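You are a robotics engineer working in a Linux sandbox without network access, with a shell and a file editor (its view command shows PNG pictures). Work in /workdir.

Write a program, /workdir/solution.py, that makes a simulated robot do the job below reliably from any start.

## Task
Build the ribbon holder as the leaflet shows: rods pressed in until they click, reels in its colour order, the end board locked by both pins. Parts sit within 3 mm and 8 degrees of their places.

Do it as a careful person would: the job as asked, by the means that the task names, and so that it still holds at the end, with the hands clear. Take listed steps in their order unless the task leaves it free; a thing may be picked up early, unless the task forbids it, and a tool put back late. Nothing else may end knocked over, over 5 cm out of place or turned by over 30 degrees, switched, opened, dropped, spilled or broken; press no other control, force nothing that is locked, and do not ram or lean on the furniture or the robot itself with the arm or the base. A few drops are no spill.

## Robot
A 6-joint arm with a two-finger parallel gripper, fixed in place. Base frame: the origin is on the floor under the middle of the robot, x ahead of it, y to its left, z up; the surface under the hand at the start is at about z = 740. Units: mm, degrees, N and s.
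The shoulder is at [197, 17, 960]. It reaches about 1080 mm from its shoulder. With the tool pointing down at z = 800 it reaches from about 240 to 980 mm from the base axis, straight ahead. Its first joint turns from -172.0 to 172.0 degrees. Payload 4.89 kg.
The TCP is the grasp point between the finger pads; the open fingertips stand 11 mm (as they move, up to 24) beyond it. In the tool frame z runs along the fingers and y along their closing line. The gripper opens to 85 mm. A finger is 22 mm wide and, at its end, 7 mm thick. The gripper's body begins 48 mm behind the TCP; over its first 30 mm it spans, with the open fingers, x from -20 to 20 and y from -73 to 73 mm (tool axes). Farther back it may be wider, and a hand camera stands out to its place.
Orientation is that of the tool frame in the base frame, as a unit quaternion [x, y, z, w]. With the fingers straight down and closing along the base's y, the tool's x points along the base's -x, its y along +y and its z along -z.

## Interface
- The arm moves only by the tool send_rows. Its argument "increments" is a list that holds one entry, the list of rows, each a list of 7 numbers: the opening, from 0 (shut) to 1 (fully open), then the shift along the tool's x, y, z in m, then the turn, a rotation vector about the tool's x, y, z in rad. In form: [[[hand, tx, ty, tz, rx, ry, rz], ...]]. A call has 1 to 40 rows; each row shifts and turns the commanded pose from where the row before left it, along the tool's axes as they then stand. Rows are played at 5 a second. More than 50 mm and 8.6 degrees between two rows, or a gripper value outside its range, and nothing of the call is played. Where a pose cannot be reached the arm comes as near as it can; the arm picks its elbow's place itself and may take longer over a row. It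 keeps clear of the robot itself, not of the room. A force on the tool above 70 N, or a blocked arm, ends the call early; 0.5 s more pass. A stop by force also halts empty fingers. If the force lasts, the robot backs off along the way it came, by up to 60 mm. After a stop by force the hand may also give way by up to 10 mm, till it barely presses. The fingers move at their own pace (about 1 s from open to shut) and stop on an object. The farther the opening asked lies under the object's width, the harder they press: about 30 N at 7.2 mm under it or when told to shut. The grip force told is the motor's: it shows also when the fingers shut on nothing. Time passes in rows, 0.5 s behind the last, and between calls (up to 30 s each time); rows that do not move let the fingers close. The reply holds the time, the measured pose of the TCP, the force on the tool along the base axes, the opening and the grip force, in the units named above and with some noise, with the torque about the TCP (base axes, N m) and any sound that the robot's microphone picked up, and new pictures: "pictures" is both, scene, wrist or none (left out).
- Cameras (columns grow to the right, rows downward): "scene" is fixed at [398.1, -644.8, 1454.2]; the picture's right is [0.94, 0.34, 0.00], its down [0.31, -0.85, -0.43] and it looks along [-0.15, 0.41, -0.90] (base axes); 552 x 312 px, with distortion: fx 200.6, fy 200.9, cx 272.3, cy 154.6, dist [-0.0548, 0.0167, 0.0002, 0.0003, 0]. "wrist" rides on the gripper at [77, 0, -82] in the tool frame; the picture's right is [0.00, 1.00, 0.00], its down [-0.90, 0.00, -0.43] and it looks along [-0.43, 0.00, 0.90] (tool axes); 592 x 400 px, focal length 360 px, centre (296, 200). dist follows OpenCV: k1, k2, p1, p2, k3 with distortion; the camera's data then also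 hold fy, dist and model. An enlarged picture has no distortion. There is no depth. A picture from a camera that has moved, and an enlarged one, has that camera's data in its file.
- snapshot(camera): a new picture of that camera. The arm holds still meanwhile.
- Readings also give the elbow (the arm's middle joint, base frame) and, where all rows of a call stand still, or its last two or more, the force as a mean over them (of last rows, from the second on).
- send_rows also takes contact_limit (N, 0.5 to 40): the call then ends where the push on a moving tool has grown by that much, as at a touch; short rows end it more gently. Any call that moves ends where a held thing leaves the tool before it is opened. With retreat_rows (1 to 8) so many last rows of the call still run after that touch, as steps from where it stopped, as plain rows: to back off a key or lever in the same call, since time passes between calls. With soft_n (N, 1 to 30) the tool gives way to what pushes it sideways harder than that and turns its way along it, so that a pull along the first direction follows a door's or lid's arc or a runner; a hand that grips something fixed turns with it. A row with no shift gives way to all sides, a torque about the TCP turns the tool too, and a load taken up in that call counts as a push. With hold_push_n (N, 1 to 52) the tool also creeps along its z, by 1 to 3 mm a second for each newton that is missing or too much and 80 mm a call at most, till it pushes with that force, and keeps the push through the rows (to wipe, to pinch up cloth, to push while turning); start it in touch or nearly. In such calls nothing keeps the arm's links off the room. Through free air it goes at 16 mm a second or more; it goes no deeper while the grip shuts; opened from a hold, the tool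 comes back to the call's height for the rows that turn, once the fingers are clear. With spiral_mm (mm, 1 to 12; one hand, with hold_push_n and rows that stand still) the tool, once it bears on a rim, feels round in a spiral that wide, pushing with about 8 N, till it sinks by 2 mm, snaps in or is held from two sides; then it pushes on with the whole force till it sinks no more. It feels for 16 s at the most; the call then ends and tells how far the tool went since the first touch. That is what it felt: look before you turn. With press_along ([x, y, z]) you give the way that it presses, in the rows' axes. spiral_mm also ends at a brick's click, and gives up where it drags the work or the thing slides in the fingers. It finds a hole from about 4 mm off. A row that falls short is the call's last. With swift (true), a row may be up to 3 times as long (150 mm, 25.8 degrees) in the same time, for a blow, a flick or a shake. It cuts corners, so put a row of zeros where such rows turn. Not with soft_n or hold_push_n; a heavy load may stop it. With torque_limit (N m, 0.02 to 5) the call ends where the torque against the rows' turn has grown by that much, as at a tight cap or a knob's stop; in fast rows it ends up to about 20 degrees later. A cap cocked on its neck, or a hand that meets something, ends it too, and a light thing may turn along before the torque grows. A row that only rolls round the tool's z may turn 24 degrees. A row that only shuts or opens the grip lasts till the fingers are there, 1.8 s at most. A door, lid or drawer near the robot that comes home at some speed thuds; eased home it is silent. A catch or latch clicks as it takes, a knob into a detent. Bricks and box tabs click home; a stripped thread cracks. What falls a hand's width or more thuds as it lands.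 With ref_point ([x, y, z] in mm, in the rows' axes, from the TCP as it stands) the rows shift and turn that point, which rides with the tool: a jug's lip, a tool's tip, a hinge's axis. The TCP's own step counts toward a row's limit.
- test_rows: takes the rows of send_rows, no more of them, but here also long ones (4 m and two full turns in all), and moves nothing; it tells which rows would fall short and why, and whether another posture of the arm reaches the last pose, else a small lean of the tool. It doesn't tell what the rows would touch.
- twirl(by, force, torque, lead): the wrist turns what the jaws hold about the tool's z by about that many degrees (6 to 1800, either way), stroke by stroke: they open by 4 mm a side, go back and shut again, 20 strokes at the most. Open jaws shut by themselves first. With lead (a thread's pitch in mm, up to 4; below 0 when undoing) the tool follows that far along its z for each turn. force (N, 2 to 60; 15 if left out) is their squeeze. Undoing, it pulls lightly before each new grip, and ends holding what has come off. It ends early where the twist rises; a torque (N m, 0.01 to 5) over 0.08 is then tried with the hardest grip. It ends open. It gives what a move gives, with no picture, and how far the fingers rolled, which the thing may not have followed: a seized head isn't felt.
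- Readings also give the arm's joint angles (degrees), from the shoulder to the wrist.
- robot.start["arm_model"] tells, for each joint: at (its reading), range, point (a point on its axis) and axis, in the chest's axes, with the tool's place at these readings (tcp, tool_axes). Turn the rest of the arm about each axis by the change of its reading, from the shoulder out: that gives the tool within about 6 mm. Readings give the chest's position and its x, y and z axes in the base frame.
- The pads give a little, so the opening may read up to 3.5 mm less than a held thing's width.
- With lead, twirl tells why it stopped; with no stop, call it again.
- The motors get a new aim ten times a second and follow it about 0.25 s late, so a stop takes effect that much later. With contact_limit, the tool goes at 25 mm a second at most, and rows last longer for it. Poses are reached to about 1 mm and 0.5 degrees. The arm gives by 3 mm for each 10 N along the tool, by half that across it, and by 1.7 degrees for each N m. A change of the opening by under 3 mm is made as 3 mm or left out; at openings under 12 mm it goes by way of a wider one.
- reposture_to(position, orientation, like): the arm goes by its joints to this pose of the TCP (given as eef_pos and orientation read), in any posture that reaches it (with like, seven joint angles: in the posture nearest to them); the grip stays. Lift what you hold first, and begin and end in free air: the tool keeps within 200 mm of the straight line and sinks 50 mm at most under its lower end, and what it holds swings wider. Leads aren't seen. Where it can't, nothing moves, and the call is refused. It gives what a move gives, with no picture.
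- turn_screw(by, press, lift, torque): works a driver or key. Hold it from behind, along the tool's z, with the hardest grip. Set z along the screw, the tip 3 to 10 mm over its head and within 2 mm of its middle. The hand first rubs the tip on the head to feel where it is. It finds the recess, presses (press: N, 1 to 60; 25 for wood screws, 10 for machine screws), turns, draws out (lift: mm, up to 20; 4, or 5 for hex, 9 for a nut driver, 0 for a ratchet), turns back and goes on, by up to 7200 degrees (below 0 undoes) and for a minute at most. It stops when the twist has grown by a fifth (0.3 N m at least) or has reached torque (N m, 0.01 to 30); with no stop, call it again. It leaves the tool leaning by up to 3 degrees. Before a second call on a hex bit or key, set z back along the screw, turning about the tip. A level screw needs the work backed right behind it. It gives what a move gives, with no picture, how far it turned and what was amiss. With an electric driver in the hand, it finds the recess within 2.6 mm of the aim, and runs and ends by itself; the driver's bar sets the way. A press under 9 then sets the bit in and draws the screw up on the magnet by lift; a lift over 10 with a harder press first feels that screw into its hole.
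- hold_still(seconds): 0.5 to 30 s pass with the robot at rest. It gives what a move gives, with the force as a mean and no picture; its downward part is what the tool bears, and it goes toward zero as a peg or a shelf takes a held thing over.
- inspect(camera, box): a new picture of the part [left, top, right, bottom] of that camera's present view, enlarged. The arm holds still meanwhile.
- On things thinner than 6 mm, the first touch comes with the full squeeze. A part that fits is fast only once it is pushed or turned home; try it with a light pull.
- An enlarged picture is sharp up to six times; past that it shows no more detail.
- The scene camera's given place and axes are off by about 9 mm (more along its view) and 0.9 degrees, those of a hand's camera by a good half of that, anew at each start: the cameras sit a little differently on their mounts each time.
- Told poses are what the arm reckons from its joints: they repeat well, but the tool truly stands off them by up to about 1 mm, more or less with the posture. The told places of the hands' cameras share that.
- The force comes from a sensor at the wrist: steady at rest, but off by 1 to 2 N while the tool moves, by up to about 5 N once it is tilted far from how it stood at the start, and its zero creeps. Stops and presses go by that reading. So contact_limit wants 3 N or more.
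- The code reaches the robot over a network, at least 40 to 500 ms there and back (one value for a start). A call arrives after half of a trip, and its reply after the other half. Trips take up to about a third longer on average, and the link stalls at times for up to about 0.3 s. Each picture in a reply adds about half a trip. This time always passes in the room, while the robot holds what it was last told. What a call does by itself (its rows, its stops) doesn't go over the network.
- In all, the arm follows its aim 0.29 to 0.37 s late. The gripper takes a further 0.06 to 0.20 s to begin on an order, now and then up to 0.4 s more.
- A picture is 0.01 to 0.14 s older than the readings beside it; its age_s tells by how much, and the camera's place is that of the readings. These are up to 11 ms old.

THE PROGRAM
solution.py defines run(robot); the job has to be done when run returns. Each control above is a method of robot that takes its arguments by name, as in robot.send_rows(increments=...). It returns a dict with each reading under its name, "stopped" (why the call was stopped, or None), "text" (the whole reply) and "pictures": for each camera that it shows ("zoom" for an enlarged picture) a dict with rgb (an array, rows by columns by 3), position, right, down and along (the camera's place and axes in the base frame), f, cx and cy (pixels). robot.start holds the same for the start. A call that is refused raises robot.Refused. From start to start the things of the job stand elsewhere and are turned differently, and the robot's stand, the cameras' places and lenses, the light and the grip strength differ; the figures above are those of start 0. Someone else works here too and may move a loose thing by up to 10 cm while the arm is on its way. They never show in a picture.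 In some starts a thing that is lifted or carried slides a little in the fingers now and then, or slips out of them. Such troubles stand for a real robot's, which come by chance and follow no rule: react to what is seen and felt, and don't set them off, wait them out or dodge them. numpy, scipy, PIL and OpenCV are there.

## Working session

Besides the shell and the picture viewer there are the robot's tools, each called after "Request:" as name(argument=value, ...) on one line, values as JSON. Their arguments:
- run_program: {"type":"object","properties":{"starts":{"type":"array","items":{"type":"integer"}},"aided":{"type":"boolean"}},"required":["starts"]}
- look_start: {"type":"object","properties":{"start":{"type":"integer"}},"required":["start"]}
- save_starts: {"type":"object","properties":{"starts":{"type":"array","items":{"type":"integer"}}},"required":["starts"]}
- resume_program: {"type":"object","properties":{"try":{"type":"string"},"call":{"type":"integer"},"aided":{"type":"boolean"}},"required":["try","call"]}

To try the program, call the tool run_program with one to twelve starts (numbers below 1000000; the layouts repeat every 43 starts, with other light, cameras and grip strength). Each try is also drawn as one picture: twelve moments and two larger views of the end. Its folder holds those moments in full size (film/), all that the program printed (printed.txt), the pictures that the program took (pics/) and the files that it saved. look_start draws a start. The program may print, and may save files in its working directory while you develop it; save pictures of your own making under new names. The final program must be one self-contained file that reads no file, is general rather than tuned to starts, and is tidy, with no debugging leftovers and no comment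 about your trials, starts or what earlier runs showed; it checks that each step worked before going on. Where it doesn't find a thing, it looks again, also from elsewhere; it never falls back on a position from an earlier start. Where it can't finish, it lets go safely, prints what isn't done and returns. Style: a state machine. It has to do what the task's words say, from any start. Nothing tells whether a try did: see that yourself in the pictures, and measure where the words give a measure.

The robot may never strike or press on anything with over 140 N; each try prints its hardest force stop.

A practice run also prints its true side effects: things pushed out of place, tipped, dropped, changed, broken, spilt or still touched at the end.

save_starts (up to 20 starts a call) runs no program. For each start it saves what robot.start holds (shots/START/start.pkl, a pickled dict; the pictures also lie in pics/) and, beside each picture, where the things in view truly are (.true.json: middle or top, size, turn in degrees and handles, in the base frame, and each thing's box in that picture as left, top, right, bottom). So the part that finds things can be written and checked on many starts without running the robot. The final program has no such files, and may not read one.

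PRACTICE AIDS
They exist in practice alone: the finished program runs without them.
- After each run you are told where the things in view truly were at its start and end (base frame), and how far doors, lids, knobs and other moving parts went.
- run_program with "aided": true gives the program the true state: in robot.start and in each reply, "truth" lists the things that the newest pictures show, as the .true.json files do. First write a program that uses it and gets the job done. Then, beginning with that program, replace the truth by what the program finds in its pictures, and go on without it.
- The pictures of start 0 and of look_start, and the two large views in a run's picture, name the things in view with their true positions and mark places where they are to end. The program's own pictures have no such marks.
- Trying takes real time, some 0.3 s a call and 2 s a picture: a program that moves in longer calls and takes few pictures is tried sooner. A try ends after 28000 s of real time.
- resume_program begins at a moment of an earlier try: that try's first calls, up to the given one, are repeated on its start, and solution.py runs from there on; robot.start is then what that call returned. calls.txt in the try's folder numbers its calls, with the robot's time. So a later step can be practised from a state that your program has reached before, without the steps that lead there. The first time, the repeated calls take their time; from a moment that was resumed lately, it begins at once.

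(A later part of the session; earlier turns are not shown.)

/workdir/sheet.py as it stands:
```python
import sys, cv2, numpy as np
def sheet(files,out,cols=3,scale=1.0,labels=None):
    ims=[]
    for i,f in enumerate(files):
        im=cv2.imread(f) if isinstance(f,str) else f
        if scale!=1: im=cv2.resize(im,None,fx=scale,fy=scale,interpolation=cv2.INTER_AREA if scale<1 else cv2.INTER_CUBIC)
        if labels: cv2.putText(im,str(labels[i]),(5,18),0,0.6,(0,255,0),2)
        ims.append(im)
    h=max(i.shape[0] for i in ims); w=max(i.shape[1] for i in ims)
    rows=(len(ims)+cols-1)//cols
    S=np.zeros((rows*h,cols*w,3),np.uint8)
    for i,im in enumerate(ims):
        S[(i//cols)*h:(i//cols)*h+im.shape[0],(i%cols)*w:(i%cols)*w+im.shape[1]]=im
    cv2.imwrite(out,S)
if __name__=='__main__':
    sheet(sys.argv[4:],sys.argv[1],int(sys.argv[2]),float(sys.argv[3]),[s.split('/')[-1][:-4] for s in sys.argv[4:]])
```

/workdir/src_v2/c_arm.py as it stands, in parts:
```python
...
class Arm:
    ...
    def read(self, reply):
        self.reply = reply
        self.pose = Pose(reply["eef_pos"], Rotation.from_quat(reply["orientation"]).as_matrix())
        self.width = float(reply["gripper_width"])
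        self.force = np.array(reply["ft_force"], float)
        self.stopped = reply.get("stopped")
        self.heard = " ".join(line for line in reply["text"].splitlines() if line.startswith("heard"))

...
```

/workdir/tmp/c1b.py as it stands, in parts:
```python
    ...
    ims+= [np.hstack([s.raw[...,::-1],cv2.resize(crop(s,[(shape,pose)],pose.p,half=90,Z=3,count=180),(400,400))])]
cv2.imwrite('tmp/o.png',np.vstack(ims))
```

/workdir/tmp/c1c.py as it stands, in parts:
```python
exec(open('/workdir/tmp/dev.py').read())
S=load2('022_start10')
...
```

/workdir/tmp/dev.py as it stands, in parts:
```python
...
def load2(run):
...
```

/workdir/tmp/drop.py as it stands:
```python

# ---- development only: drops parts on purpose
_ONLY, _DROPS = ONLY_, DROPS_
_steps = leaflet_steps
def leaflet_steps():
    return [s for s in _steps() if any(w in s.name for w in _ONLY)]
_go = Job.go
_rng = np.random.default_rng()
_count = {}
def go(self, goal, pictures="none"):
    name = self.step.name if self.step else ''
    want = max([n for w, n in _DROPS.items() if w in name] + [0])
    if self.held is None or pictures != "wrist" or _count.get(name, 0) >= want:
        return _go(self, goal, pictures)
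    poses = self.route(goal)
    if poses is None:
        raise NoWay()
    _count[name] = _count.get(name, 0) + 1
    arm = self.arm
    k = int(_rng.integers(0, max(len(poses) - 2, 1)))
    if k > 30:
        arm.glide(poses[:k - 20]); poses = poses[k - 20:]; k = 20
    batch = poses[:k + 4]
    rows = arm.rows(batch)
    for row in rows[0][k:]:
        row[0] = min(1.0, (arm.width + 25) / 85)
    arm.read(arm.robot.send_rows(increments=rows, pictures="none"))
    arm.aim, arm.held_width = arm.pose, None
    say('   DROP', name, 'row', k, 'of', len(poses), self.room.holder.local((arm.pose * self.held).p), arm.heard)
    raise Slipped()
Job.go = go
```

Request:
run_program(starts=[10,28,29,31,34,35,36,37], aided=true)

```text
start 10: the program ran to its end; ended at 197 s after 97 calls; force stops 0; side effects: none; picture: runs/023_start10/film.png
truly, at the start (base frame, mm): locking pin middle [552.0, -642.0, 761.0], turned -5.0 degrees; locking pin middle [287.0, -535.0, 766.0], turned -149.0 degrees; end board middle [185.0, -529.0, 791.0], turned -149.0 degrees; red ribbon reel middle [839.0, -477.0, 776.0], turned 82.0 degrees; yellow ribbon reel middle [738.0, -389.0, 776.0], turned 82.0 degrees; green ribbon reel middle [899.0, -478.0, 776.0], turned 82.0 degrees; blue ribbon reel middle [810.0, -389.0, 776.0], turned 82.0 degrees; purple ribbon reel middle [717.0, -476.0, 776.0], turned 82.0 degrees; orange ribbon reel middle [882.0, -390.0, 776.0], turned 82.0 degrees; pink ribbon reel middle [780.0, -477.0, 776.0], turned 82.0 degrees; holder rod middle [242.0, -432.0, 771.0], turned 30.0 degrees; holder rod middle [269.0, -477.0, 771.0], turned 30.0 degrees
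truly, at the end (base frame, mm): locking pin middle [552.0, -642.0, 761.0], turned -5.0 degrees; locking pin middle [287.0, -535.0, 766.0], turned -149.0 degrees; end board middle [185.0, -529.0, 791.0], turned -149.0 degrees; red ribbon reel middle [839.0, -477.0, 776.0], turned 82.0 degrees; yellow ribbon reel middle [738.0, -389.0, 776.0], turned 82.0 degrees; green ribbon reel middle [899.0, -478.0, 776.0], turned 82.0 degrees; blue ribbon reel middle [810.0, -389.0, 776.0], turned 82.0 degrees; purple ribbon reel middle [717.0, -476.0, 776.0], turned 82.0 degrees; orange ribbon reel middle [882.0, -390.0, 776.0], turned 82.0 degrees; pink ribbon reel middle [780.0, -477.0, 776.0], turned 82.0 degrees; holder rod middle [259.0, -461.0, 771.0], turned -59.0 degrees; holder rod middle [269.0, -476.0, 771.0], turned 30.0 degrees; rod rest middle [247.0, -492.0, 755.0], turned -149.0 degrees
Not done: far rod, near rod, pink reel, far pin, near pin

start 28: the program ran to its end; ended at 194 s after 115 calls; force stops 0; side effects: none; picture: runs/023_start28/film.png
truly, at the start (base frame, mm): locking pin middle [458.0, 410.0, 761.0], turned 66.0 degrees; locking pin middle [500.0, 215.0, 766.0], turned -95.0 degrees; end board middle [436.0, 136.0, 791.0], turned -95.0 degrees; red ribbon reel middle [506.0, 841.0, 776.0], turned 160.0 degrees; yellow ribbon reel middle [398.0, 760.0, 776.0], turned 160.0 degrees; green ribbon reel middle [518.0, 900.0, 776.0], turned 160.0 degrees; blue ribbon reel middle [414.0, 830.0, 776.0], turned 160.0 degrees; purple ribbon reel middle [480.0, 722.0, 776.0], turned 160.0 degrees; orange ribbon reel middle [429.0, 901.0, 776.0], turned 160.0 degrees; pink ribbon reel middle [493.0, 783.0, 776.0],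 turned 160.0 degrees; holder rod middle [390.0, 239.0, 771.0], turned 84.0 degrees; holder rod middle [442.0, 234.0, 771.0], turned 84.0 degrees; rod rest middle [442.0, 208.0, 755.0], turned -95.0 degrees
truly, at the end (base frame, mm): locking pin middle [458.0, 410.0, 761.0], turned 66.0 degrees; end board middle [436.0, 136.0, 791.0], turned -95.0 degrees; red ribbon reel middle [506.0, 841.0, 776.0], turned -118.0 degrees; yellow ribbon reel middle [398.0, 760.0, 776.0], turned -116.0 degrees; green ribbon reel middle [518.0, 900.0, 776.0], turned -119.0 degrees; blue ribbon reel middle [414.0, 830.0, 776.0], turned -117.0 degrees; purple ribbon reel middle [480.0, 722.0, 776.0], turned -116.0 degrees; orange ribbon reel middle [429.0, 901.0, 776.0], turned -118.0 degrees; pink ribbon reel middle [420.0, 502.0, 781.0], turned -1.0 degrees; holder rod middle [387.0, 543.0, 792.0], turned 0.0 degrees; holder rod middle [463.0, 543.0, 792.0], turned 179.0 degrees; ribbon holder leaflet middle [742.0, 450.0, 873.0], turned -83.0 degrees; rod rest middle [442.0, 208.0, 755.0], turned -95.0 degrees; reel cradle middle [457.0, 821.0, 748.0], turned -102.0 degrees
Not done: pink reel, far pin, near pin

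start 29: the program ran to its end; ended at 160 s after 83 calls; force stops 0; side effects: none; picture: runs/023_start29/film.png
truly, at the start (base frame, mm): locking pin middle [503.0, 311.0, 761.0], turned 130.0 degrees; locking pin middle [546.0, 197.0, 761.0], turned -168.0 degrees; end board middle [321.0, 84.0, 791.0], turned -87.0 degrees; red ribbon reel middle [457.0, 695.0, 776.0], turned 164.0 degrees; yellow ribbon reel middle [354.0, 607.0, 776.0], turned 164.0 degrees; green ribbon reel middle [466.0, 754.0, 776.0], turned 164.0 degrees; blue ribbon reel middle [365.0, 679.0, 776.0], turned 164.0 degrees; purple ribbon reel middle [438.0, 574.0, 776.0], turned 164.0 degrees; orange ribbon reel middle [376.0, 750.0, 776.0], turned 164.0 degrees; pink ribbon reel middle [448.0, 637.0, 776.0], turned 164.0 degrees; holder rod middle [262.0, 180.0, 771.0], turned 91.0 degrees; holder rod middle [314.0, 182.0, 771.0], turned 91.0 degrees; ribbon holder leaflet middle [700.0, 370.0, 873.0], turned -96.0 degrees; reel cradle middle [409.0, 672.0, 748.0], turned -99.0 degrees
truly, at the end (base frame, mm): locking pin middle [503.0, 311.0, 761.0], turned 130.0 degrees; locking pin middle [546.0, 197.0, 761.0], turned -168.0 degrees; end board middle [321.0, 84.0, 791.0], turned -88.0 degrees; red ribbon reel middle [457.0, 695.0, 776.0], turned 164.0 degrees; yellow ribbon reel middle [354.0, 607.0, 776.0], turned 164.0 degrees; green ribbon reel middle [466.0, 754.0, 776.0], turned 164.0 degrees; blue ribbon reel middle [365.0, 679.0, 776.0], turned 164.0 degrees; purple ribbon reel middle [438.0, 574.0, 776.0], turned 164.0 degrees; orange ribbon reel middle [376.0, 750.0, 776.0], turned 164.0 degrees; pink ribbon reel middle [448.0, 637.0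, 776.0], turned 164.0 degrees; holder rod middle [463.0, 444.0, 792.0], turned 180.0 degrees; holder rod middle [314.0, 182.0, 771.0], turned 78.0 degrees; rod rest middle [317.0, 156.0, 755.0], turned -87.0 degrees; pom-pom packet middle [345.0, -155.0, 749.0], turned -12.0 degrees; ribbon holder leaflet middle [700.0, 370.0, 873.0], turned -96.0 degrees
Not done: near rod, pink reel, far pin, near pin

start 31: the program ran to its end; ended at 245 s after 132 calls; force stops 0; side effects: none; picture: runs/023_start31/film.png
truly, at the start (base frame, mm): locking pin middle [299.0, -457.0, 761.0], turned 93.0 degrees; locking pin middle [189.0, -601.0, 761.0], turned -87.0 degrees; end board middle [78.0, -420.0, 791.0], turned -169.0 degrees; red ribbon reel middle [756.0, -523.0, 776.0], turned 71.0 degrees; yellow ribbon reel middle [673.0, -417.0, 776.0], turned 71.0 degrees; green ribbon reel middle [815.0, -535.0, 776.0], turned 71.0 degrees; blue ribbon reel middle [744.0, -431.0, 776.0], turned 71.0 degrees; purple ribbon reel middle [636.0, -499.0, 776.0], turned 71.0 degrees; orange ribbon reel middle [814.0, -445.0, 776.0], turned 71.0 degrees; pink ribbon reel middle [698.0, -511.0, 776.0], turned 71.0 degrees; holder rod middle [165.0, -348.0, 771.0], turned 9.0 degrees; holder rod middle [174.0, -400.0, 771.0], turned 9.0 degrees; rod rest middle [149.0, -406.0, 755.0], turned -169.0 degrees
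truly, at the end (base frame, mm): locking pin middle [325.0, -493.0, 749.0], turned 28.0 degrees; locking pin middle [189.0, -601.0, 761.0], turned -87.0 degrees; end board middle [78.0, -420.0, 791.0], turned -169.0 degrees; red ribbon reel middle [756.0, -523.0, 776.0], turned 71.0 degrees; yellow ribbon reel middle [673.0, -417.0, 776.0], turned 71.0 degrees; green ribbon reel middle [815.0, -535.0, 776.0], turned 71.0 degrees; blue ribbon reel middle [744.0, -431.0, 776.0], turned 71.0 degrees; purple ribbon reel middle [636.0, -499.0, 776.0], turned 71.0 degrees; orange ribbon reel middle [814.0, -445.0, 776.0], turned 71.0 degrees; pink ribbon reel middle [698.0, -511.0, 776.0], turned 71.0 degrees; holder rod middle [291.0, -473.0, 746.0], turned -50.0 degrees; holder rod middle [493.0, -513.0, 792.0], turned -81.0 degrees; reel cradle middle [735.0, -474.0, 748.0], turned 169.0 degrees; ribbon holder leaflet middle [543.0, -764.0, 873.0], turned -179.0 degrees
Not done: near rod, pink reel, far pin, near pin

start 34: the program ran to its end; ended at 219 s after 135 calls; force stops 0; side effects: none; picture: runs/023_start34/film.png
truly, at the start (base frame, mm): locking pin middle [344.0, -404.0, 761.0], turned -6.0 degrees; locking pin middle [182.0, -535.0, 766.0], turned 165.0 degrees; end board middle [116.0, -457.0, 791.0], turned 165.0 degrees; red ribbon reel middle [844.0, -426.0, 776.0], turned 80.0 degrees; yellow ribbon reel middle [746.0, -333.0, 776.0], turned 80.0 degrees; green ribbon reel middle [904.0, -428.0, 776.0], turned 80.0 degrees; blue ribbon reel middle [818.0, -337.0, 776.0], turned 80.0 degrees; purple ribbon reel middle [723.0, -420.0, 776.0], turned 80.0 degrees; orange ribbon reel middle [890.0, -340.0, 776.0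], turned 80.0 degrees; pink ribbon reel middle [785.0, -423.0, 776.0], turned 80.0 degrees; holder rod middle [225.0, -431.0, 771.0], turned -16.0 degrees; holder rod middle [211.0, -481.0, 771.0], turned -16.0 degrees; reel cradle middle [816.0, -381.0, 748.0], turned 177.0 degrees
truly, at the end (base frame, mm): locking pin middle [344.0, -404.0, 761.0], turned -6.0 degrees; locking pin middle [182.0, -535.0, 766.0], turned 165.0 degrees; end board middle [116.0, -457.0, 791.0], turned 165.0 degrees; red ribbon reel middle [844.0, -426.0, 776.0], turned 80.0 degrees; yellow ribbon reel middle [746.0, -333.0, 776.0], turned 80.0 degrees; green ribbon reel middle [904.0, -428.0, 776.0], turned 80.0 degrees; purple ribbon reel middle [723.0, -420.0, 776.0], turned 80.0 degrees; orange ribbon reel middle [890.0, -340.0, 776.0], turned 80.0 degrees; pink ribbon reel middle [785.0, -423.0, 776.0], turned 80.0 degrees; holder rod middle [358.0, -435.0, 753.0], turned 166.0 degrees; holder rod middle [543.0, -513.0, 792.0], turned 89.0 degrees; reel cradle middle [816.0, -381.0, 748.0], turned 177.0 degrees
Not done: near rod, pink reel, far pin, near pin

start 35: the program ran to its end; ended at 142 s after 89 calls; force stops 0; side effects: none; picture: runs/023_start35/film.png
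truly, at the start (base frame, mm): locking pin middle [393.0, -522.0, 761.0], turned 111.0 degrees; locking pin middle [270.0, -613.0, 766.0], turned 179.0 degrees; end board middle [187.0, -554.0, 791.0], turned 179.0 degrees; red ribbon reel middle [844.0, -520.0, 776.0], turned 108.0 degrees; yellow ribbon reel middle [714.0, -485.0, 776.0], turned 108.0 degrees; green ribbon reel middle [898.0, -494.0, 776.0], turned 108.0 degrees; blue ribbon reel middle [779.0, -453.0, 776.0], turned 108.0 degrees; purple ribbon reel middle [734.0, -573.0, 776.0], turned 108.0 degrees; orange ribbon reel middle [844.0, -422.0, 776.0], turned 108.0 degrees; pink ribbon reel middle [791.0, -545.0, 776.0], turned 108.0 degrees; holder rod middle [286.0, -501.0, 771.0], turned -2.0 degrees; holder rod middle [285.0, -553.0, 771.0], turned -2.0 degrees; rod rest middle [259.0, -555.0, 755.0], turned 179.0 degrees; ribbon holder leaflet middle [446.0, -814.0, 873.0], turned 165.0 degrees
truly, at the end (base frame, mm): locking pin middle [393.0, -522.0, 761.0], turned 111.0 degrees; locking pin middle [270.0, -613.0, 766.0], turned 179.0 degrees; end board middle [187.0, -554.0, 791.0], turned 179.0 degrees; red ribbon reel middle [844.0, -520.0, 776.0], turned 108.0 degrees; yellow ribbon reel middle [714.0, -485.0, 776.0], turned 108.0 degrees; green ribbon reel middle [898.0, -494.0, 776.0], turned 108.0 degrees; blue ribbon reel middle [779.0, -453.0, 776.0], turned 108.0 degrees; purple ribbon reel middle [734.0, -573.0, 776.0], turned 108.0 degrees; orange ribbon reel middle [844.0, -422.0, 776.0], turned 108.0 degrees; pink ribbon reel middle [791.0, -545.0, 776.0], turned 108.0 degrees; holder rod middle [519.0, -564.0, 760.0], turned -89.0 degrees; holder rod middle [543.0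, -563.0, 792.0], turned 89.0 degrees; ribbon holder leaflet middle [446.0, -814.0, 873.0], turned 165.0 degrees; rod rest middle [259.0, -555.0, 755.0], turned 179.0 degrees; reel cradle middle [798.0, -493.0, 748.0], turned -154.0 degrees
Not done: near rod, pink reel, far pin, near pin

start 36: the program ran to its end; ended at 143 s after 85 calls; force stops 0; side effects: none; picture: runs/023_start36/film.png
truly, at the start (base frame, mm): locking pin middle [187.0, -558.0, 766.0], turned -179.0 degrees; locking pin middle [137.0, -559.0, 766.0], turned -179.0 degrees; end board middle [52.0, -502.0, 791.0], turned -179.0 degrees; red ribbon reel middle [691.0, -416.0, 776.0], turned 72.0 degrees; yellow ribbon reel middle [606.0, -311.0, 776.0], turned 72.0 degrees; green ribbon reel middle [750.0, -426.0, 776.0], turned 72.0 degrees; blue ribbon reel middle [677.0, -324.0, 776.0], turned 72.0 degrees; purple ribbon reel middle [571.0, -395.0, 776.0], turned 72.0 degrees; orange ribbon reel middle [748.0, -336.0, 776.0], turned 72.0 degrees; pink ribbon reel middle [633.0, -406.0, 776.0], turned 72.0 degrees; holder rod middle [149.0, -447.0, 771.0], turned 0.0 degrees; holder rod middle [150.0, -499.0, 771.0], turned 0.0 degrees; reel cradle middle [669.0, -367.0, 748.0], turned 170.0 degrees
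truly, at the end (base frame, mm): locking pin middle [187.0, -558.0, 766.0], turned -179.0 degrees; locking pin middle [137.0, -559.0, 765.0], turned -179.0 degrees; end board middle [52.0, -502.0, 791.0], turned -179.0 degrees; red ribbon reel middle [691.0, -416.0, 776.0], turned 72.0 degrees; yellow ribbon reel middle [606.0, -311.0, 776.0], turned 72.0 degrees; green ribbon reel middle [750.0, -426.0, 776.0], turned 72.0 degrees; blue ribbon reel middle [677.0, -324.0, 776.0], turned 72.0 degrees; purple ribbon reel middle [571.0, -395.0, 776.0], turned 72.0 degrees; orange ribbon reel middle [748.0, -336.0, 776.0], turned 72.0 degrees; pink ribbon reel middle [633.0, -406.0, 776.0], turned 72.0 degrees; holder rod middle [161.0, -446.0, 771.0], turned -89.0 degrees; holder rod middle [443.0, -513.0, 792.0], turned 89.0 degrees; rod rest middle [124.0, -501.0, 755.0], turned -179.0 degrees; ribbon holder leaflet middle [364.0, -761.0, 873.0], turned 169.0 degrees
Not done: near rod, pink reel, far pin, near pin

start 37: the program ran to its end; ended at 351 s after 199 calls; force stops 0; side effects: none; picture: runs/023_start37/film.png
truly, at the start (base frame, mm): locking pin middle [532.0, 352.0, 761.0], turned 44.0 degrees; locking pin middle [401.0, 257.0, 766.0], turned -99.0 degrees; end board middle [331.0, 183.0, 791.0], turned -99.0 degrees; red ribbon reel middle [464.0, 853.0, 776.0], turned -169.0 degrees; yellow ribbon reel middle [413.0, 728.0, 776.0], turned -169.0 degrees; green ribbon reel middle [444.0, 910.0, 776.0], turned -169.0 degrees; blue ribbon reel middle [390.0, 796.0, 776.0], turned -169.0 degrees; purple ribbon reel middle [502.0, 737.0, 776.0], turned -169.0 degrees; orange ribbon reel middle [367.0, 864.0, 776.0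], turned -169.0 degrees; pink ribbon reel middle [482.0, 797.0, 776.0], turned -169.0 degrees; holder rod middle [292.0, 288.0, 771.0], turned 80.0 degrees; holder rod middle [344.0, 280.0, 771.0], turned 80.0 degrees; rod rest middle [342.0, 254.0, 755.0], turned -99.0 degrees
truly, at the end (base frame, mm): locking pin middle [363.0, 472.0, 764.0], turned 2.0 degrees; locking pin middle [487.0, 472.0, 764.0], turned -86.0 degrees; end board middle [331.0, 183.0, 791.0], turned -99.0 degrees; red ribbon reel middle [464.0, 853.0, 776.0], turned -78.0 degrees; yellow ribbon reel middle [413.0, 728.0, 776.0], turned -77.0 degrees; green ribbon reel middle [444.0, 910.0, 776.0], turned -78.0 degrees; blue ribbon reel middle [390.0, 796.0, 776.0], turned -78.0 degrees; purple ribbon reel middle [502.0, 737.0, 776.0], turned -76.0 degrees; orange ribbon reel middle [367.0, 864.0, 776.0], turned -78.0 degrees; pink ribbon reel middle [463.0, 513.0, 791.0], turned 179.0 degrees; holder rod middle [387.0, 543.0, 792.0], turned 1.0 degrees; holder rod middle [463.0, 543.0, 792.0], turned 174.0 degrees; rod rest middle [342.0, 254.0, 755.0], turned -99.0 degrees; ribbon holder leaflet middle [706.0, 549.0, 873.0], turned -78.0 degrees; reel cradle middle [431.0, 810.0, 748.0], turned -71.0 degrees
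The ribbon holder is built.
```

```bash
cd /workdir; sed -i "s/any(w in s.name for w in _ONLY)/any(w in s.name.split() for w in _ONLY)/; s/if w in name\]/if w in name.split()]/" tmp/drop.py; for n in 10 28 29 31 34 35 36; do echo "=== $n"; grep -v "refused\|rows \|next_step" runs/023_start$n/trace.txt | awk '/DROP/{buf=""} {buf=buf"\n"substr($0,1,150)} END{print buf}' | uniq | head -16; done
```

```text
=== 10

   DROP far rod row 2 of 18 [333.4 -65.  112.6] 
   EXC Slipped None 
[65s c36] after_slip far rod
[70s c38] locate far rod
[70s c38] search far rod
     discover rod pale wood (array([388.6, -57.4,   8.1]), 1, array([-49.2, -29.4,  -0.3]))
[72s c40] locate far rod
     confirm True rod [389.6 -65.1  33. ] moved [ 26.1 180. ] axis [49.2 29.4  0.3] true-est [-1.   0.5 -0.1] tilt 90
[76s c42] approach far rod
     confirm True rod [388.4 -64.6  32.9] moved [1.3 0. ] axis [49.2 29.4  0.3] true-est [ 0.2 -0.   0. ] tilt 90
[81s c44] take far rod
[87s c47] locate far rod
     confirm True rod [389.1 -65.6  33. ] moved [1.2 0. ] axis [49.2 29.4  0.3] true-est [-0.5  1.  -0.1] tilt 90
[91s c49] approach far rod
     confirm True rod [388.3 -64.8  33. ] moved [1.2 0. ] axis [49.2 29.4  0.3] true-est [ 0.3  0.2 -0. ] tilt 90
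=== 28

   DROP pink reel row 11 of 19 [152.4  38.8 132.1] 
   EXC Slipped None 
[179s c108] after_slip pink reel
[184s c110] locate pink reel
[184s c110] search pink reel
     discover reel pink (array([94.9, -5. , 38.4]), 1, array([-57.3,   0.6,  -0.5]))
[186s c112] locate pink reel
     confirm True reel [96.5 -4.5 41.5] moved [3.5 0.6] axis [-57.3   0.1  -0.1] true-est [ 0.6  0.4 -0.3] tilt 90
[189s c114] approach pink reel
[189s c114] finish pink reel
[194s c115] report pink reel
cpu 14.183693832
=== 29

   DROP far rod row 10 of 15 [81.2 37.9 72. ] 
   EXC Slipped None 
[64s c34] after_slip far rod
[69s c36] locate far rod
[69s c36] search far rod
     discover rod pale wood (array([101.8,  23. ,  31.4]), 1, array([-56.6,   9. ,  -0. ]))
[72s c38] locate far rod
     confirm True rod [87.6 25.3 20.9] moved [ 17.7 180. ] axis [56.6 -9.   0. ] true-est [-0.8  0.1 -0.5] tilt 90
[75s c40] approach far rod
     confirm True rod [87.7 26.2 20.9] moved [0.8 0.1] axis [56.6 -9.1  0. ] true-est [-0.9 -0.7 -0.4] tilt 90
[79s c42] take far rod
[87s c46] carry far rod
     measure 0.95 shift [-0.4 -0.5  1.2] turn [-0.  -0.4 -0.4] holder [ 0.4 -0.1 -0.1] w 12.0 true-est [-1.1 -0.6  1.6] tilt 90
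[97s c51] fit_rod far rod
[101s c53] let_go far rod
=== 31

   DROP far rod row 6 of 16 [148.7   1.3  92. ] heard: thud
   EXC Slipped None heard: thud
[61s c34] after_slip far rod
[66s c36] locate far rod
[66s c36] search far rod
     discover rod pale wood None
     discover rod pale wood (array([375.4, -75.1,  31.3]), 2, array([-56.3, -10.4,  -0. ]))
[84s c44] locate far rod
     confirm True rod [374.2 -75.6  31.4] moved [  1.3 179.7] axis [56.3 10.7  0.1] true-est [ 0.6  1.  -0. ] tilt 90
[88s c46] approach far rod
     confirm True rod [374.3 -75.2  31.5] moved [0.5 0.1] axis [56.3 10.7  0.1] true-est [ 0.6  0.5 -0.1] tilt 90
[92s c48] take far rod
[101s c52] carry far rod
     measure 0.96 shift [0.9 0.2 0.1] turn [ 0.1 -0.1  0.1] holder [ 0.2 -0.2 -0. ] w 11.7 true-est [-0.7 -0.5 -0.4] tilt 90
[111s c57] fit_rod far rod
=== 34

   DROP near rod row 6 of 15 [118.3 -38.5  91.7] heard: thud
   EXC Slipped None heard: thud
[106s c72] after_slip near rod
[110s c74] locate near rod
[110s c74] search near rod
     discover rod pale wood None
[177s c112] search near rod
     discover rod pale wood None
[216s c134] finish near rod
[219s c135] report near rod
cpu 44.894823428
=== 35

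   DROP far rod row 12 of 15 [81.3 37.5 52. ] 
   EXC Slipped None 
[58s c36] after_slip far rod
[62s c38] locate far rod
[62s c38] search far rod
     discover rod pale wood None
     discover rod pale wood (array([341.3,  38.3,   7. ]), 1, array([57.3, -1. ,  0.2]))
[68s c42] locate far rod
     confirm False rod [341.3  38.3   7. ] moved [0. 0.] axis [57.3 -1.   0.2] true-est [-27.9 -10.7  25.2] tilt 90
     discover rod pale wood None
[72s c44] locate far rod
[72s c44] search far rod
     discover rod pale wood (array([303.5,  28.9,   6.8]), 1, array([-57.3,   1. ,  -0.1]))
[75s c46] locate far rod
     confirm False rod [303.5  28.9   6.8] moved [0. 0.] axis [-57.3   1.   -0.1] true-est [10.  -1.4 25.3] tilt 90
=== 36

   DROP far rod row 2 of 12 [196.   11.1  71.8] 
   EXC Slipped None 
[54s c34] after_slip far rod
[58s c36] locate far rod
[58s c36] search far rod
     discover rod pale wood None
     discover rod pale wood (array([352.4,  26. ,  29.1]), 2, array([-57.3,  -1.4,   0.1]))
[64s c40] locate far rod
     confirm True rod [348.   26.8  30.8] moved [  4.8 179.6] axis [57.3  0.9 -0. ] true-est [ 0.6 -0.   0. ] tilt 90
[68s c42] approach far rod
     confirm True rod [348.   26.4  30.9] moved [0.5 0.2] axis [57.3  1.1  0. ] true-est [ 0.6  0.4 -0.1] tilt 90
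[71s c44] take far rod
[79s c48] carry far rod
     measure 0.95 shift [0.1 0.6 0.1] turn [0.1 0.1 0.5] holder [-0.4 -0.3 -0. ] w 11.5 true-est [-0.3  1.2  0. ] tilt 90
[87s c53] fit_rod far rod
```

```bash
cd /workdir; cat > tmp/c5.py <<'E'
exec(open('/workdir/tmp/dev.py').read())
ims=[]
for run in sys.argv[1:]:
    S=load2(run)
    last=[i for i,s in enumerate(S) if s.tag=='search' and S[i-1].tag!='search']
    i=last[-1] if last else len(S)-1
    im=S[i].raw[...,::-1].copy(); cv2.putText(im,run+' '+S[i].step,(5,20),0,0.6,(0,0,255),2); ims.append(im)
while len(ims)%3: ims.append(ims[0]*0)
cv2.imwrite('tmp/o.png',np.vstack([np.hstack(ims[k:k+3]) for k in range(0,len(ims),3)]))
E
python3 tmp/c5.py 023_start{10,28,29,31,34,35,36}
```

```text
(no output)
```

View /workdir/tmp/o.png

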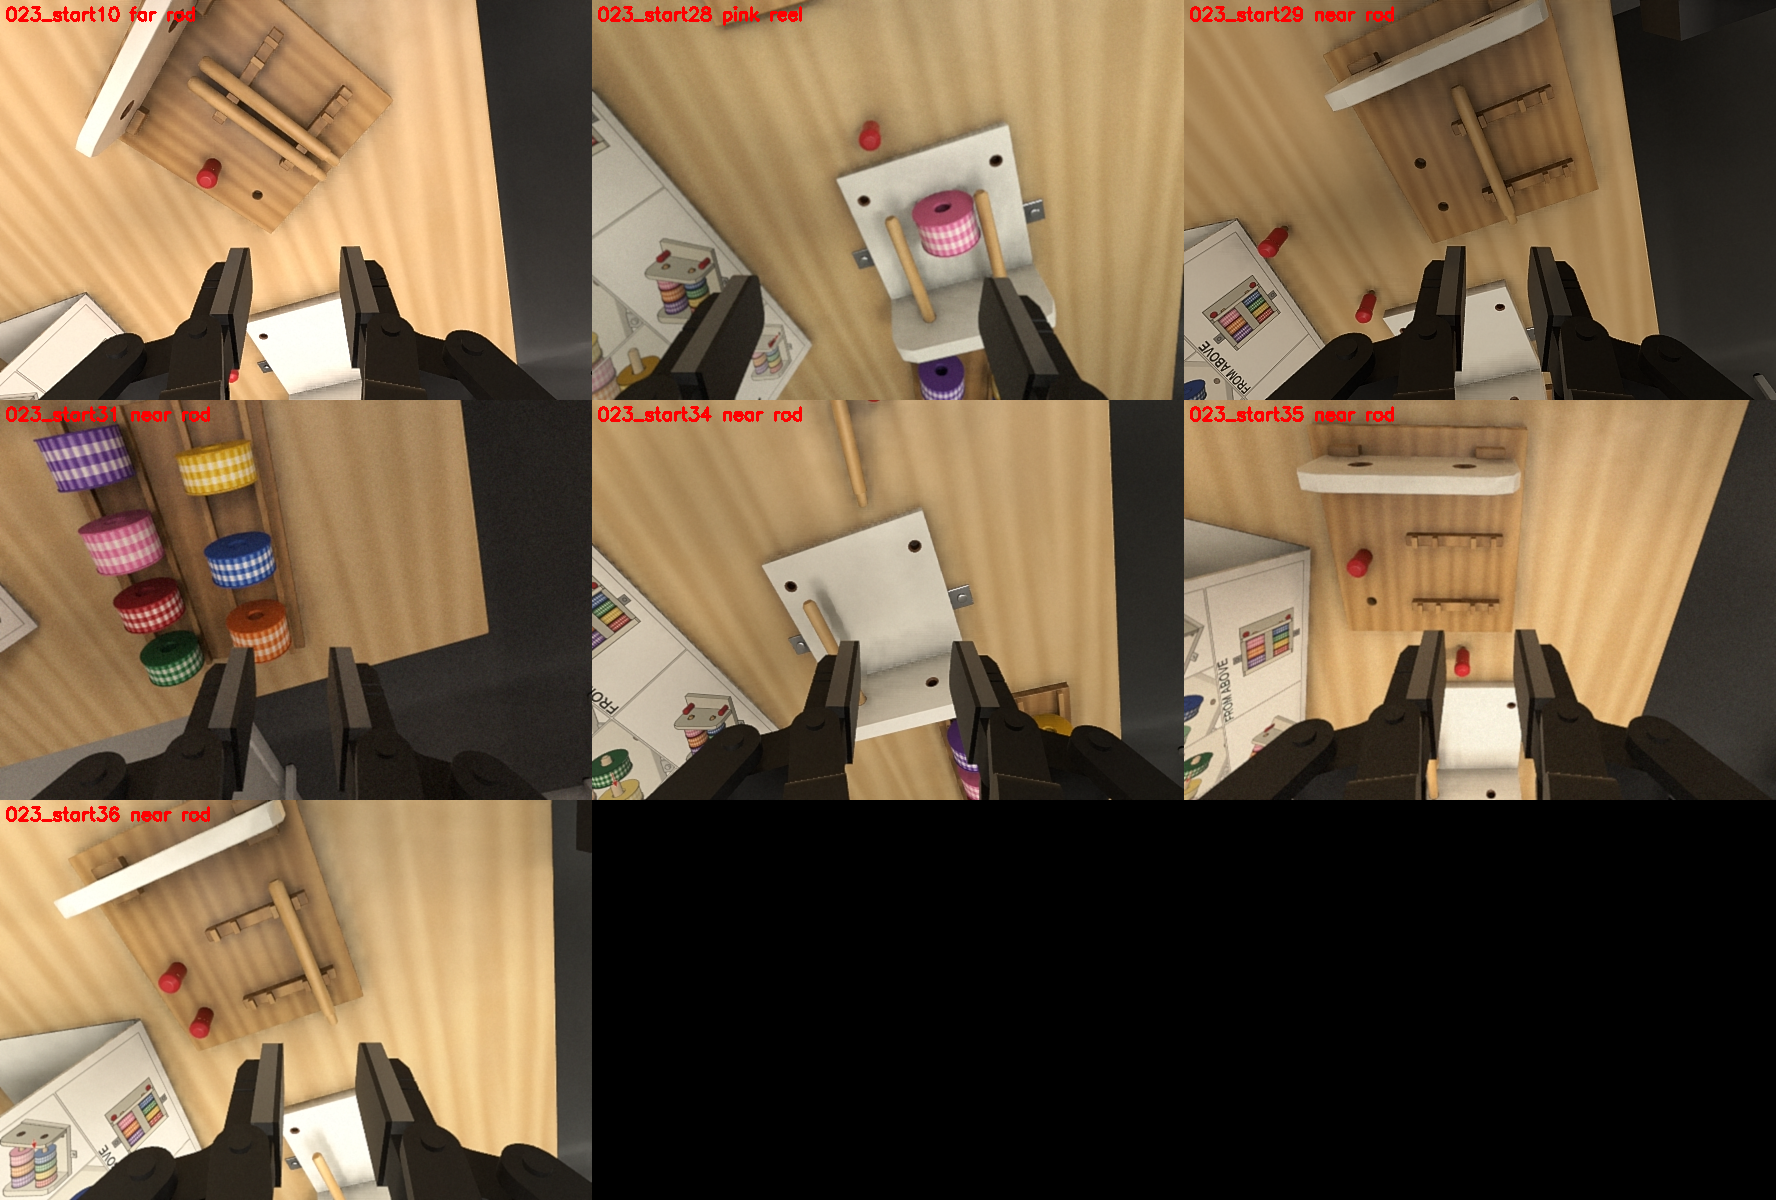

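```bash
cd /workdir; for n in 10 29 31 34 35 36; do echo "=== $n"; grep -v "refused\|next_step\|discover reel\|discover pin\|fit_rod\|let_go\|EXC\|after_slip" runs/023_start$n/trace.txt | cut -c1-160 | uniq | sed -n '5,$p' | grep -v "lim 15\|lim 11\|lim 24" | head -42 | awk -v n=$n 'n==10 && NR>16 {next} {print}'; done
```

```text
=== 10
[37s c22] locate far rod
[37s c22] search far rod
     discover rod pale wood (array([371.8, -52.3,   7.6]), 1, array([-49.2, -29.3,  -0.3]))
[43s c24] locate far rod
     confirm False rod [371.8 -52.3   7.6] moved [0. 0.] axis [-49.2 -29.3  -0.3] true-est [ 6.9  3.7 25.3] tilt 90
     discover rod pale wood (array([408.9, -93. ,  33.2]), 1, array([-49.1, -29.6,  -0.3]))
[47s c26] locate far rod
     confirm True rod [406.9 -94.6  33.1] moved [  2.6 179.8] axis [49.  29.7  0.3] true-est [-1.4  0.9 -0. ] tilt 90
[50s c28] approach far rod
     confirm True rod [406.  -93.8  33.1] moved [1.2 0.2] axis [49.1 29.5  0.3] true-est [-0.4  0.1 -0. ] tilt 90
[54s c30] take far rod
     rows 10 lim 5 tcp [406.8 -93.1  48.5] off None F [0.6 0.6 0.3] w 34.6  []
[62s c34] carry far rod
   DROP far rod row 2 of 18 [333.4 -65.  112.6] 
[70s c38] locate far rod
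[70s c38] search far rod
=== 29
[34s c20] locate far rod
[34s c20] search far rod
     discover rod pale wood (array([ 306.6, -121.5,    5.9]), 1, array([-57.2,  -2.5,  -0.1]))
[40s c22] locate far rod
     confirm False rod [ 306.6 -121.5    5.9] moved [0. 0.] axis [-57.2  -2.5  -0.1] true-est [ 9.4  8.5 25.4] tilt 90
     discover rod pale wood (array([ 319.3, -164.7,   31.3]), 1, array([-57.2,  -2.5,  -0. ]))
[45s c24] locate far rod
     confirm True rod [ 318.8 -164.7   31.1] moved [  0.5 180. ] axis [57.2  2.5  0. ] true-est [-1.2 -0.2 -0. ] tilt 90
[48s c26] approach far rod
     confirm True rod [ 318.2 -164.    31.1] moved [1.  0.1] axis [57.3  2.4 -0. ] true-est [-0.6 -1.  -0. ] tilt 90
[52s c28] take far rod
     rows 10 lim 5 tcp [ 315.5 -163.8   46.3] off None F [-0.  -0.7 -0.1] w 34.3  []
[60s c32] carry far rod
   DROP far rod row 10 of 15 [81.2 37.9 72. ] 
[69s c36] locate far rod
[69s c36] search far rod
     discover rod pale wood (array([101.8,  23. ,  31.4]), 1, array([-56.6,   9. ,  -0. ]))
[72s c38] locate far rod
     confirm True rod [87.6 25.3 20.9] moved [ 17.7 180. ] axis [56.6 -9.   0. ] true-est [-0.8  0.1 -0.5] tilt 90
[75s c40] approach far rod
     confirm True rod [87.7 26.2 20.9] moved [0.8 0.1] axis [56.6 -9.1  0. ] true-est [-0.9 -0.7 -0.4] tilt 90
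[79s c42] take far rod
     rows 10 lim 5 tcp [88.5 26.4 43. ] off None F [ 0.4 -0.3  0.4] w 34.1  []
[87s c46] carry far rod
     measure 0.95 shift [-0.4 -0.5  1.2] turn [-0.  -0.4 -0.4] holder [ 0.4 -0.1 -0.1] w 12.0 true-est [-1.1 -0.6  1.6] tilt 90
[106s c56] check far rod
     proud 0.2 true-est [-0.6 -0.4  0.5] tilt 90
[108s c58] locate near rod
[108s c58] search near rod
     discover rod pale wood (array([ 306. , -120.9,    5.9]), 1, array([-57.2,  -2.9,  -0.1]))
[112s c60] locate near rod
     confirm False rod [ 306.  -120.9    5.9] moved [0. 0.] axis [-57.2  -2.9  -0.1] true-est [10.   8.  25.3] tilt 90
     discover rod pale wood None
[116s c62] locate near rod
[116s c62] search near rod
     discover rod pale wood (array([ 307.9, -107.9,    6.1]), 1, array([-57.3,  -2. ,  -0.1]))
[120s c64] locate near rod
     confirm False rod [ 307.9 -107.9    6.1] moved [0. 0.] axis [-57.3  -2.   -0.1] true-est [ 8.  -5.1 25.1] tilt 90
     discover rod pale wood None
[124s c66] locate near rod
[124s c66] search near rod
     discover rod pale wood (array([ 307.1, -109. ,    6.1]), 1, array([-57.3,  -2.3,  -0.1]))
=== 31
[32s c20] locate far rod
[32s c20] search far rod
     discover rod pale wood (array([369. , -79.6,   6.2]), 1, array([-56.3, -10.9,  -0.1]))
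[38s c22] locate far rod
     confirm False rod [369.  -79.6   6.2] moved [0. 0.] axis [-56.3 -10.9  -0.1] true-est [ 5.9  4.9 25.2] tilt 90
     discover rod pale wood (array([ 384.9, -126.6,   32. ]), 1, array([-56.3, -10.7,  -0.1]))
[42s c24] locate far rod
     confirm True rod [ 384.3 -126.5   31.5] moved [  0.8 179.8] axis [56.3 10.9  0.1] true-est [-0.3 -0.1 -0. ] tilt 90
[45s c26] approach far rod
     confirm True rod [ 384.2 -126.2   31.5] moved [0.3 0.2] axis [56.3 10.6  0.1] true-est [-0.3 -0.4 -0. ] tilt 90
[49s c28] take far rod
     rows 10 lim 5 tcp [ 385.5 -125.9   47.5] off None F [-0.4 -0.9  0.4] w 33.5  []
[57s c32] carry far rod
     rows 10 lim None tcp [149.9   1.4 108.1] off [ 93.2 -36.7  40. ] F [-1.  -0.6 -0.2] w 36.4  ['heard: thud']
   DROP far rod row 6 of 16 [148.7   1.3  92. ] heard: thud
[66s c36] locate far rod
[66s c36] search far rod
     discover rod pale wood None
     discover rod pale wood (array([375.4, -75.1,  31.3]), 2, array([-56.3, -10.4,  -0. ]))
[84s c44] locate far rod
     confirm True rod [374.2 -75.6  31.4] moved [  1.3 179.7] axis [56.3 10.7  0.1] true-est [ 0.6  1.  -0. ] tilt 90
[88s c46] approach far rod
     confirm True rod [374.3 -75.2  31.5] moved [0.5 0.1] axis [56.3 10.7  0.1] true-est [ 0.6  0.5 -0.1] tilt 90
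[92s c48] take far rod
     rows 10 lim 5 tcp [375.2 -74.8  46.9] off None F [-0.3 -0.5  0.4] w 34.1  []
[101s c52] carry far rod
     measure 0.96 shift [0.9 0.2 0.1] turn [ 0.1 -0.1  0.1] holder [ 0.2 -0.2 -0. ] w 11.7 true-est [-0.7 -0.5 -0.4] tilt 90
[120s c62] check far rod
     proud 0.0 true-est [ 0.1 -0.2 -0.2] tilt 90
[122s c64] locate near rod
[122s c64] search near rod
     discover rod pale wood None
[171s c92] search near rod
     discover rod pale wood None
     discover rod pale wood (array([-220.1,  -80.7,   30.4]), 1, array([ 56.1, -11.6,   0.1]))
[200s c113] locate near rod
     confirm False rod [-220.1  -80.7   30.4] moved [0. 0.] axis [ 56.1 -11.6   0.1] true-est [275.8 118.5  21.3] tilt 90
     discover rod pale wood None
[204s c115] locate near rod
[204s c115] search near rod
     discover rod pale wood None
[242s c131] finish near rod
=== 34
[25s c20] locate far rod
[25s c20] search far rod
     discover rod pale wood (array([382.5,   6. ,   6.8]), 1, array([ 55.4, -14.8,   0.2]))
[30s c22] locate far rod
     confirm False rod [382.5   6.    6.8] moved [0. 0.] axis [ 55.4 -14.8   0.2] true-est [ 5.5 -0.5 25.2] tilt 90
     discover rod pale wood (array([387.4,   4.5,  32.4]), 1, array([ 55.4, -14.8,   0.2]))
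[34s c24] locate far rod
     confirm True rod [387.3   4.2  32. ] moved [0.5 0. ] axis [ 55.3 -14.8   0.1] true-est [0.6 1.3 0. ] tilt 90
[36s c26] approach far rod
     confirm True rod [387.4   4.6  32. ] moved [0.5 0.1] axis [ 55.4 -14.8   0.2] true-est [ 0.5  0.9 -0. ] tilt 90
[38s c28] take far rod
     rows 10 lim 5 tcp [388.4   4.6  48.1] off None F [ 0.3 -0.3  0.1] w 34.5  []
[45s c32] carry far rod
   DROP far rod row 11 of 15 [80.7 38.2 52. ] 
[54s c36] locate far rod
[54s c36] search far rod
     discover rod pale wood (array([86.9, 37.3, 31.3]), 1, array([-57.3,  -0.3,  -0.1]))
[56s c38] locate far rod
     confirm True rod [74.1 38.6 20.8] moved [ 16.5 180. ] axis [57.3  0.3  0.1] true-est [-0.1  1.  -0.5] tilt 90
[58s c40] approach far rod
     confirm True rod [74.4 39.  20.8] moved [0.5 0. ] axis [57.3  0.3  0.1] true-est [-0.3  0.6 -0.5] tilt 90
[62s c42] take far rod
     rows 10 lim 5 tcp [75.4 39.  42.4] off None F [ 0.1 -0.3  0.5] w 33.9  []
[68s c46] carry far rod
     measure 0.97 shift [-0.2  0.4  0.6] turn [ 0.  -0.3 -0.1] holder [0.4 0.1 0.4] w 11.7 true-est [-0.4  0.2  0.3] tilt 90
[84s c56] check far rod
     proud 0.0 true-est [0.5 0.8 0.3] tilt 90
[85s c58] locate near rod
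[85s c58] search near rod
     discover rod pale wood (array([367.2, -48. ,   7.2]), 1, array([ 55.4, -14.8,   0.2]))
[88s c60] locate near rod
     confirm False rod [367.2 -48.    7.2] moved [0. 0.] axis [ 55.4 -14.8   0.2] true-est [ 6.5  3.6 25. ] tilt 90
     discover rod pale wood (array([374.2, -45.6,  32.6]), 1, array([ 55.4, -14.7,   0.2]))
[92s c62] locate near rod
     confirm True rod [373.7 -45.6  32.2] moved [0.7 0. ] axis [ 55.4 -14.7   0.2] true-est [ 0.1  1.2 -0. ] tilt 90
[93s c64] approach near rod
     confirm True rod [373.7 -45.1  32.2] moved [0.5 0.1] axis [ 55.3 -14.8   0.1] true-est [ 0.1  0.6 -0.1] tilt 90
[96s c66] take near rod
     rows 10 lim 5 tcp [374.5 -44.9  47.7] off None F [-0.1 -0.3  0.3] w 33.6  []
[103s c70] carry near rod
     rows 10 lim None tcp [119.  -38.6 107.2] off [62.8 -0.5 39.7] F [ 0.1 -0.6 -0.1] w 36.3  ['heard: thud']
   DROP near rod row 6 of 15 [118.3 -38.5  91.7] heard: thud
=== 35
[32s c22] locate far rod
[32s c22] search far rod
     discover rod pale wood (array([303.9,  30.1,   6.8]), 1, array([-57.3,   1. ,  -0.1]))
[37s c24] locate far rod
     confirm False rod [303.9  30.1   6.8] moved [0. 0.] axis [-57.3   1.   -0.1] true-est [ 9.5 -2.5 25.4] tilt 90
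     discover rod pale wood (array([313.1, -25.1,  31.4]), 1, array([-57.3,   0.7,  -0.1]))
[41s c26] locate far rod
     confirm True rod [313.1 -25.4  32. ] moved [  0.6 179.8] axis [57.3 -0.6  0.1] true-est [-0.9  1.  -0. ] tilt 90
[43s c28] approach far rod
     confirm True rod [312.7 -25.   32.1] moved [0.6 0.2] axis [57.3 -0.7  0.1] true-est [-0.5  0.6 -0.1] tilt 90
[46s c30] take far rod
     rows 10 lim 5 tcp [313.7 -24.9  47.4] off None F [-0.3 -0.1 -0.1] w 34.1  []
[54s c34] carry far rod
   DROP far rod row 12 of 15 [81.3 37.5 52. ] 
[62s c38] locate far rod
[62s c38] search far rod
     discover rod pale wood None
     discover rod pale wood (array([341.3,  38.3,   7. ]), 1, array([57.3, -1. ,  0.2]))
[68s c42] locate far rod
     confirm False rod [341.3  38.3   7. ] moved [0. 0.] axis [57.3 -1.   0.2] true-est [-27.9 -10.7  25.2] tilt 90
     discover rod pale wood None
[72s c44] locate far rod
[72s c44] search far rod
     discover rod pale wood (array([303.5,  28.9,   6.8]), 1, array([-57.3,   1. ,  -0.1]))
[75s c46] locate far rod
     confirm False rod [303.5  28.9   6.8] moved [0. 0.] axis [-57.3   1.   -0.1] true-est [10.  -1.4 25.3] tilt 90
     discover rod pale wood (array([314.3,  26.2,  32.3]), 1, array([-57.3,   0.7,  -0.1]))
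[78s c48] locate far rod
     confirm True rod [313.5  26.2  32.1] moved [  0.8 179.9] axis [57.3 -0.8  0.1] true-est [-0.1  1.4  0.1] tilt 90
[80s c50] approach far rod
     confirm True rod [312.8  27.1  32.2] moved [1.2 0.1] axis [57.3 -0.7  0.1] true-est [ 0.6  0.4 -0.1] tilt 90
[84s c52] take far rod
     rows 10 lim 5 tcp [313.8  27.   48.1] off None F [ 0.6  0.6 -0.4] w 34.1  []
[91s c56] carry far rod
     measure 0.9 shift [ 1.3  0.1 -0.2] turn [-0.   0.1 -0.3] holder [0.4 0.2 0.1] w 11.5 true-est [-1.5 -0.1 -0.5] tilt 90
[108s c66] check far rod
     proud 0.0 true-est [-0.1  0.5  0.7] tilt 90
[109s c68] locate near rod
[109s c68] search near rod
     discover rod pale wood None
     discover rod pale wood (array([81.5, 31.7, 31.5]), 1, array([-57.3,  -0.1,  -0.1]))
[132s c86] locate near rod
=== 36
[29s c20] locate far rod
[29s c20] search far rod
     discover rod pale wood (array([340.4,  30.2,   5.5]), 1, array([-57.3,  -0.8,  -0. ]))
[34s c22] locate far rod
     confirm False rod [340.4  30.2   5.5] moved [0. 0.] axis [-57.3  -0.8  -0. ] true-est [ 8.2 -2.4 25.2] tilt 90
     discover rod pale wood (array([349.7, -24.9,  31.1]), 1, array([-57.3,  -1. ,   0. ]))
[38s c24] locate far rod
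     confirm True rod [348.7 -24.9  31. ] moved [  1.  179.8] axis [57.3  1.2 -0. ] true-est [ 1.5  0.7 -0.1] tilt 90
[40s c26] approach far rod
     confirm True rod [349.  -25.4  31. ] moved [0.6 0.2] axis [57.3  1.   0. ] true-est [ 1.1  1.3 -0.1] tilt 90
[44s c28] take far rod
     rows 10 lim 5 tcp [350.5 -25.1  47.3] off None F [ 1.1  0.1 -0.4] w 34.4  []
[51s c32] carry far rod
   DROP far rod row 2 of 12 [196.   11.1  71.8] 
[58s c36] locate far rod
[58s c36] search far rod
     discover rod pale wood None
     discover rod pale wood (array([352.4,  26. ,  29.1]), 2, array([-57.3,  -1.4,   0.1]))
[64s c40] locate far rod
     confirm True rod [348.   26.8  30.8] moved [  4.8 179.6] axis [57.3  0.9 -0. ] true-est [ 0.6 -0.   0. ] tilt 90
[68s c42] approach far rod
     confirm True rod [348.   26.4  30.9] moved [0.5 0.2] axis [57.3  1.1  0. ] true-est [ 0.6  0.4 -0.1] tilt 90
[71s c44] take far rod
     rows 10 lim 5 tcp [348.5  26.4  46.3] off None F [0.4 0.7 0.7] w 34.0  []
[79s c48] carry far rod
     measure 0.95 shift [0.1 0.6 0.1] turn [0.1 0.1 0.5] holder [-0.4 -0.3 -0. ] w 11.5 true-est [-0.3  1.2  0. ] tilt 90
[96s c58] check far rod
     proud -0.6 true-est [-0.1  0.5 -0.1] tilt 90
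[98s c60] locate near rod
[98s c60] search near rod
     discover rod pale wood (array([332.6, -26.8,   5.8]), 1, array([-57.3,  -1.2,   0. ]))
[101s c62] locate near rod
     confirm False rod [332.6 -26.8   5.8] moved [0. 0.] axis [-57.3  -1.2   0. ] true-est [ 5.5  1.5 25.2] tilt 90
     discover rod pale wood None
[105s c64] locate near rod
[105s c64] search near rod
     discover rod pale wood (array([332.6, -21.9,   6. ]), 1, array([-57.3,  -1.4,   0. ]))
[108s c66] locate near rod
     confirm False rod [332.6 -21.9   6. ] moved [0. 0.] axis [-57.3  -1.4   0. ] true-est [ 5.6 -3.4 25. ] tilt 90
     discover rod pale wood None
[112s c68] locate near rod
[112s c68] search near rod
```

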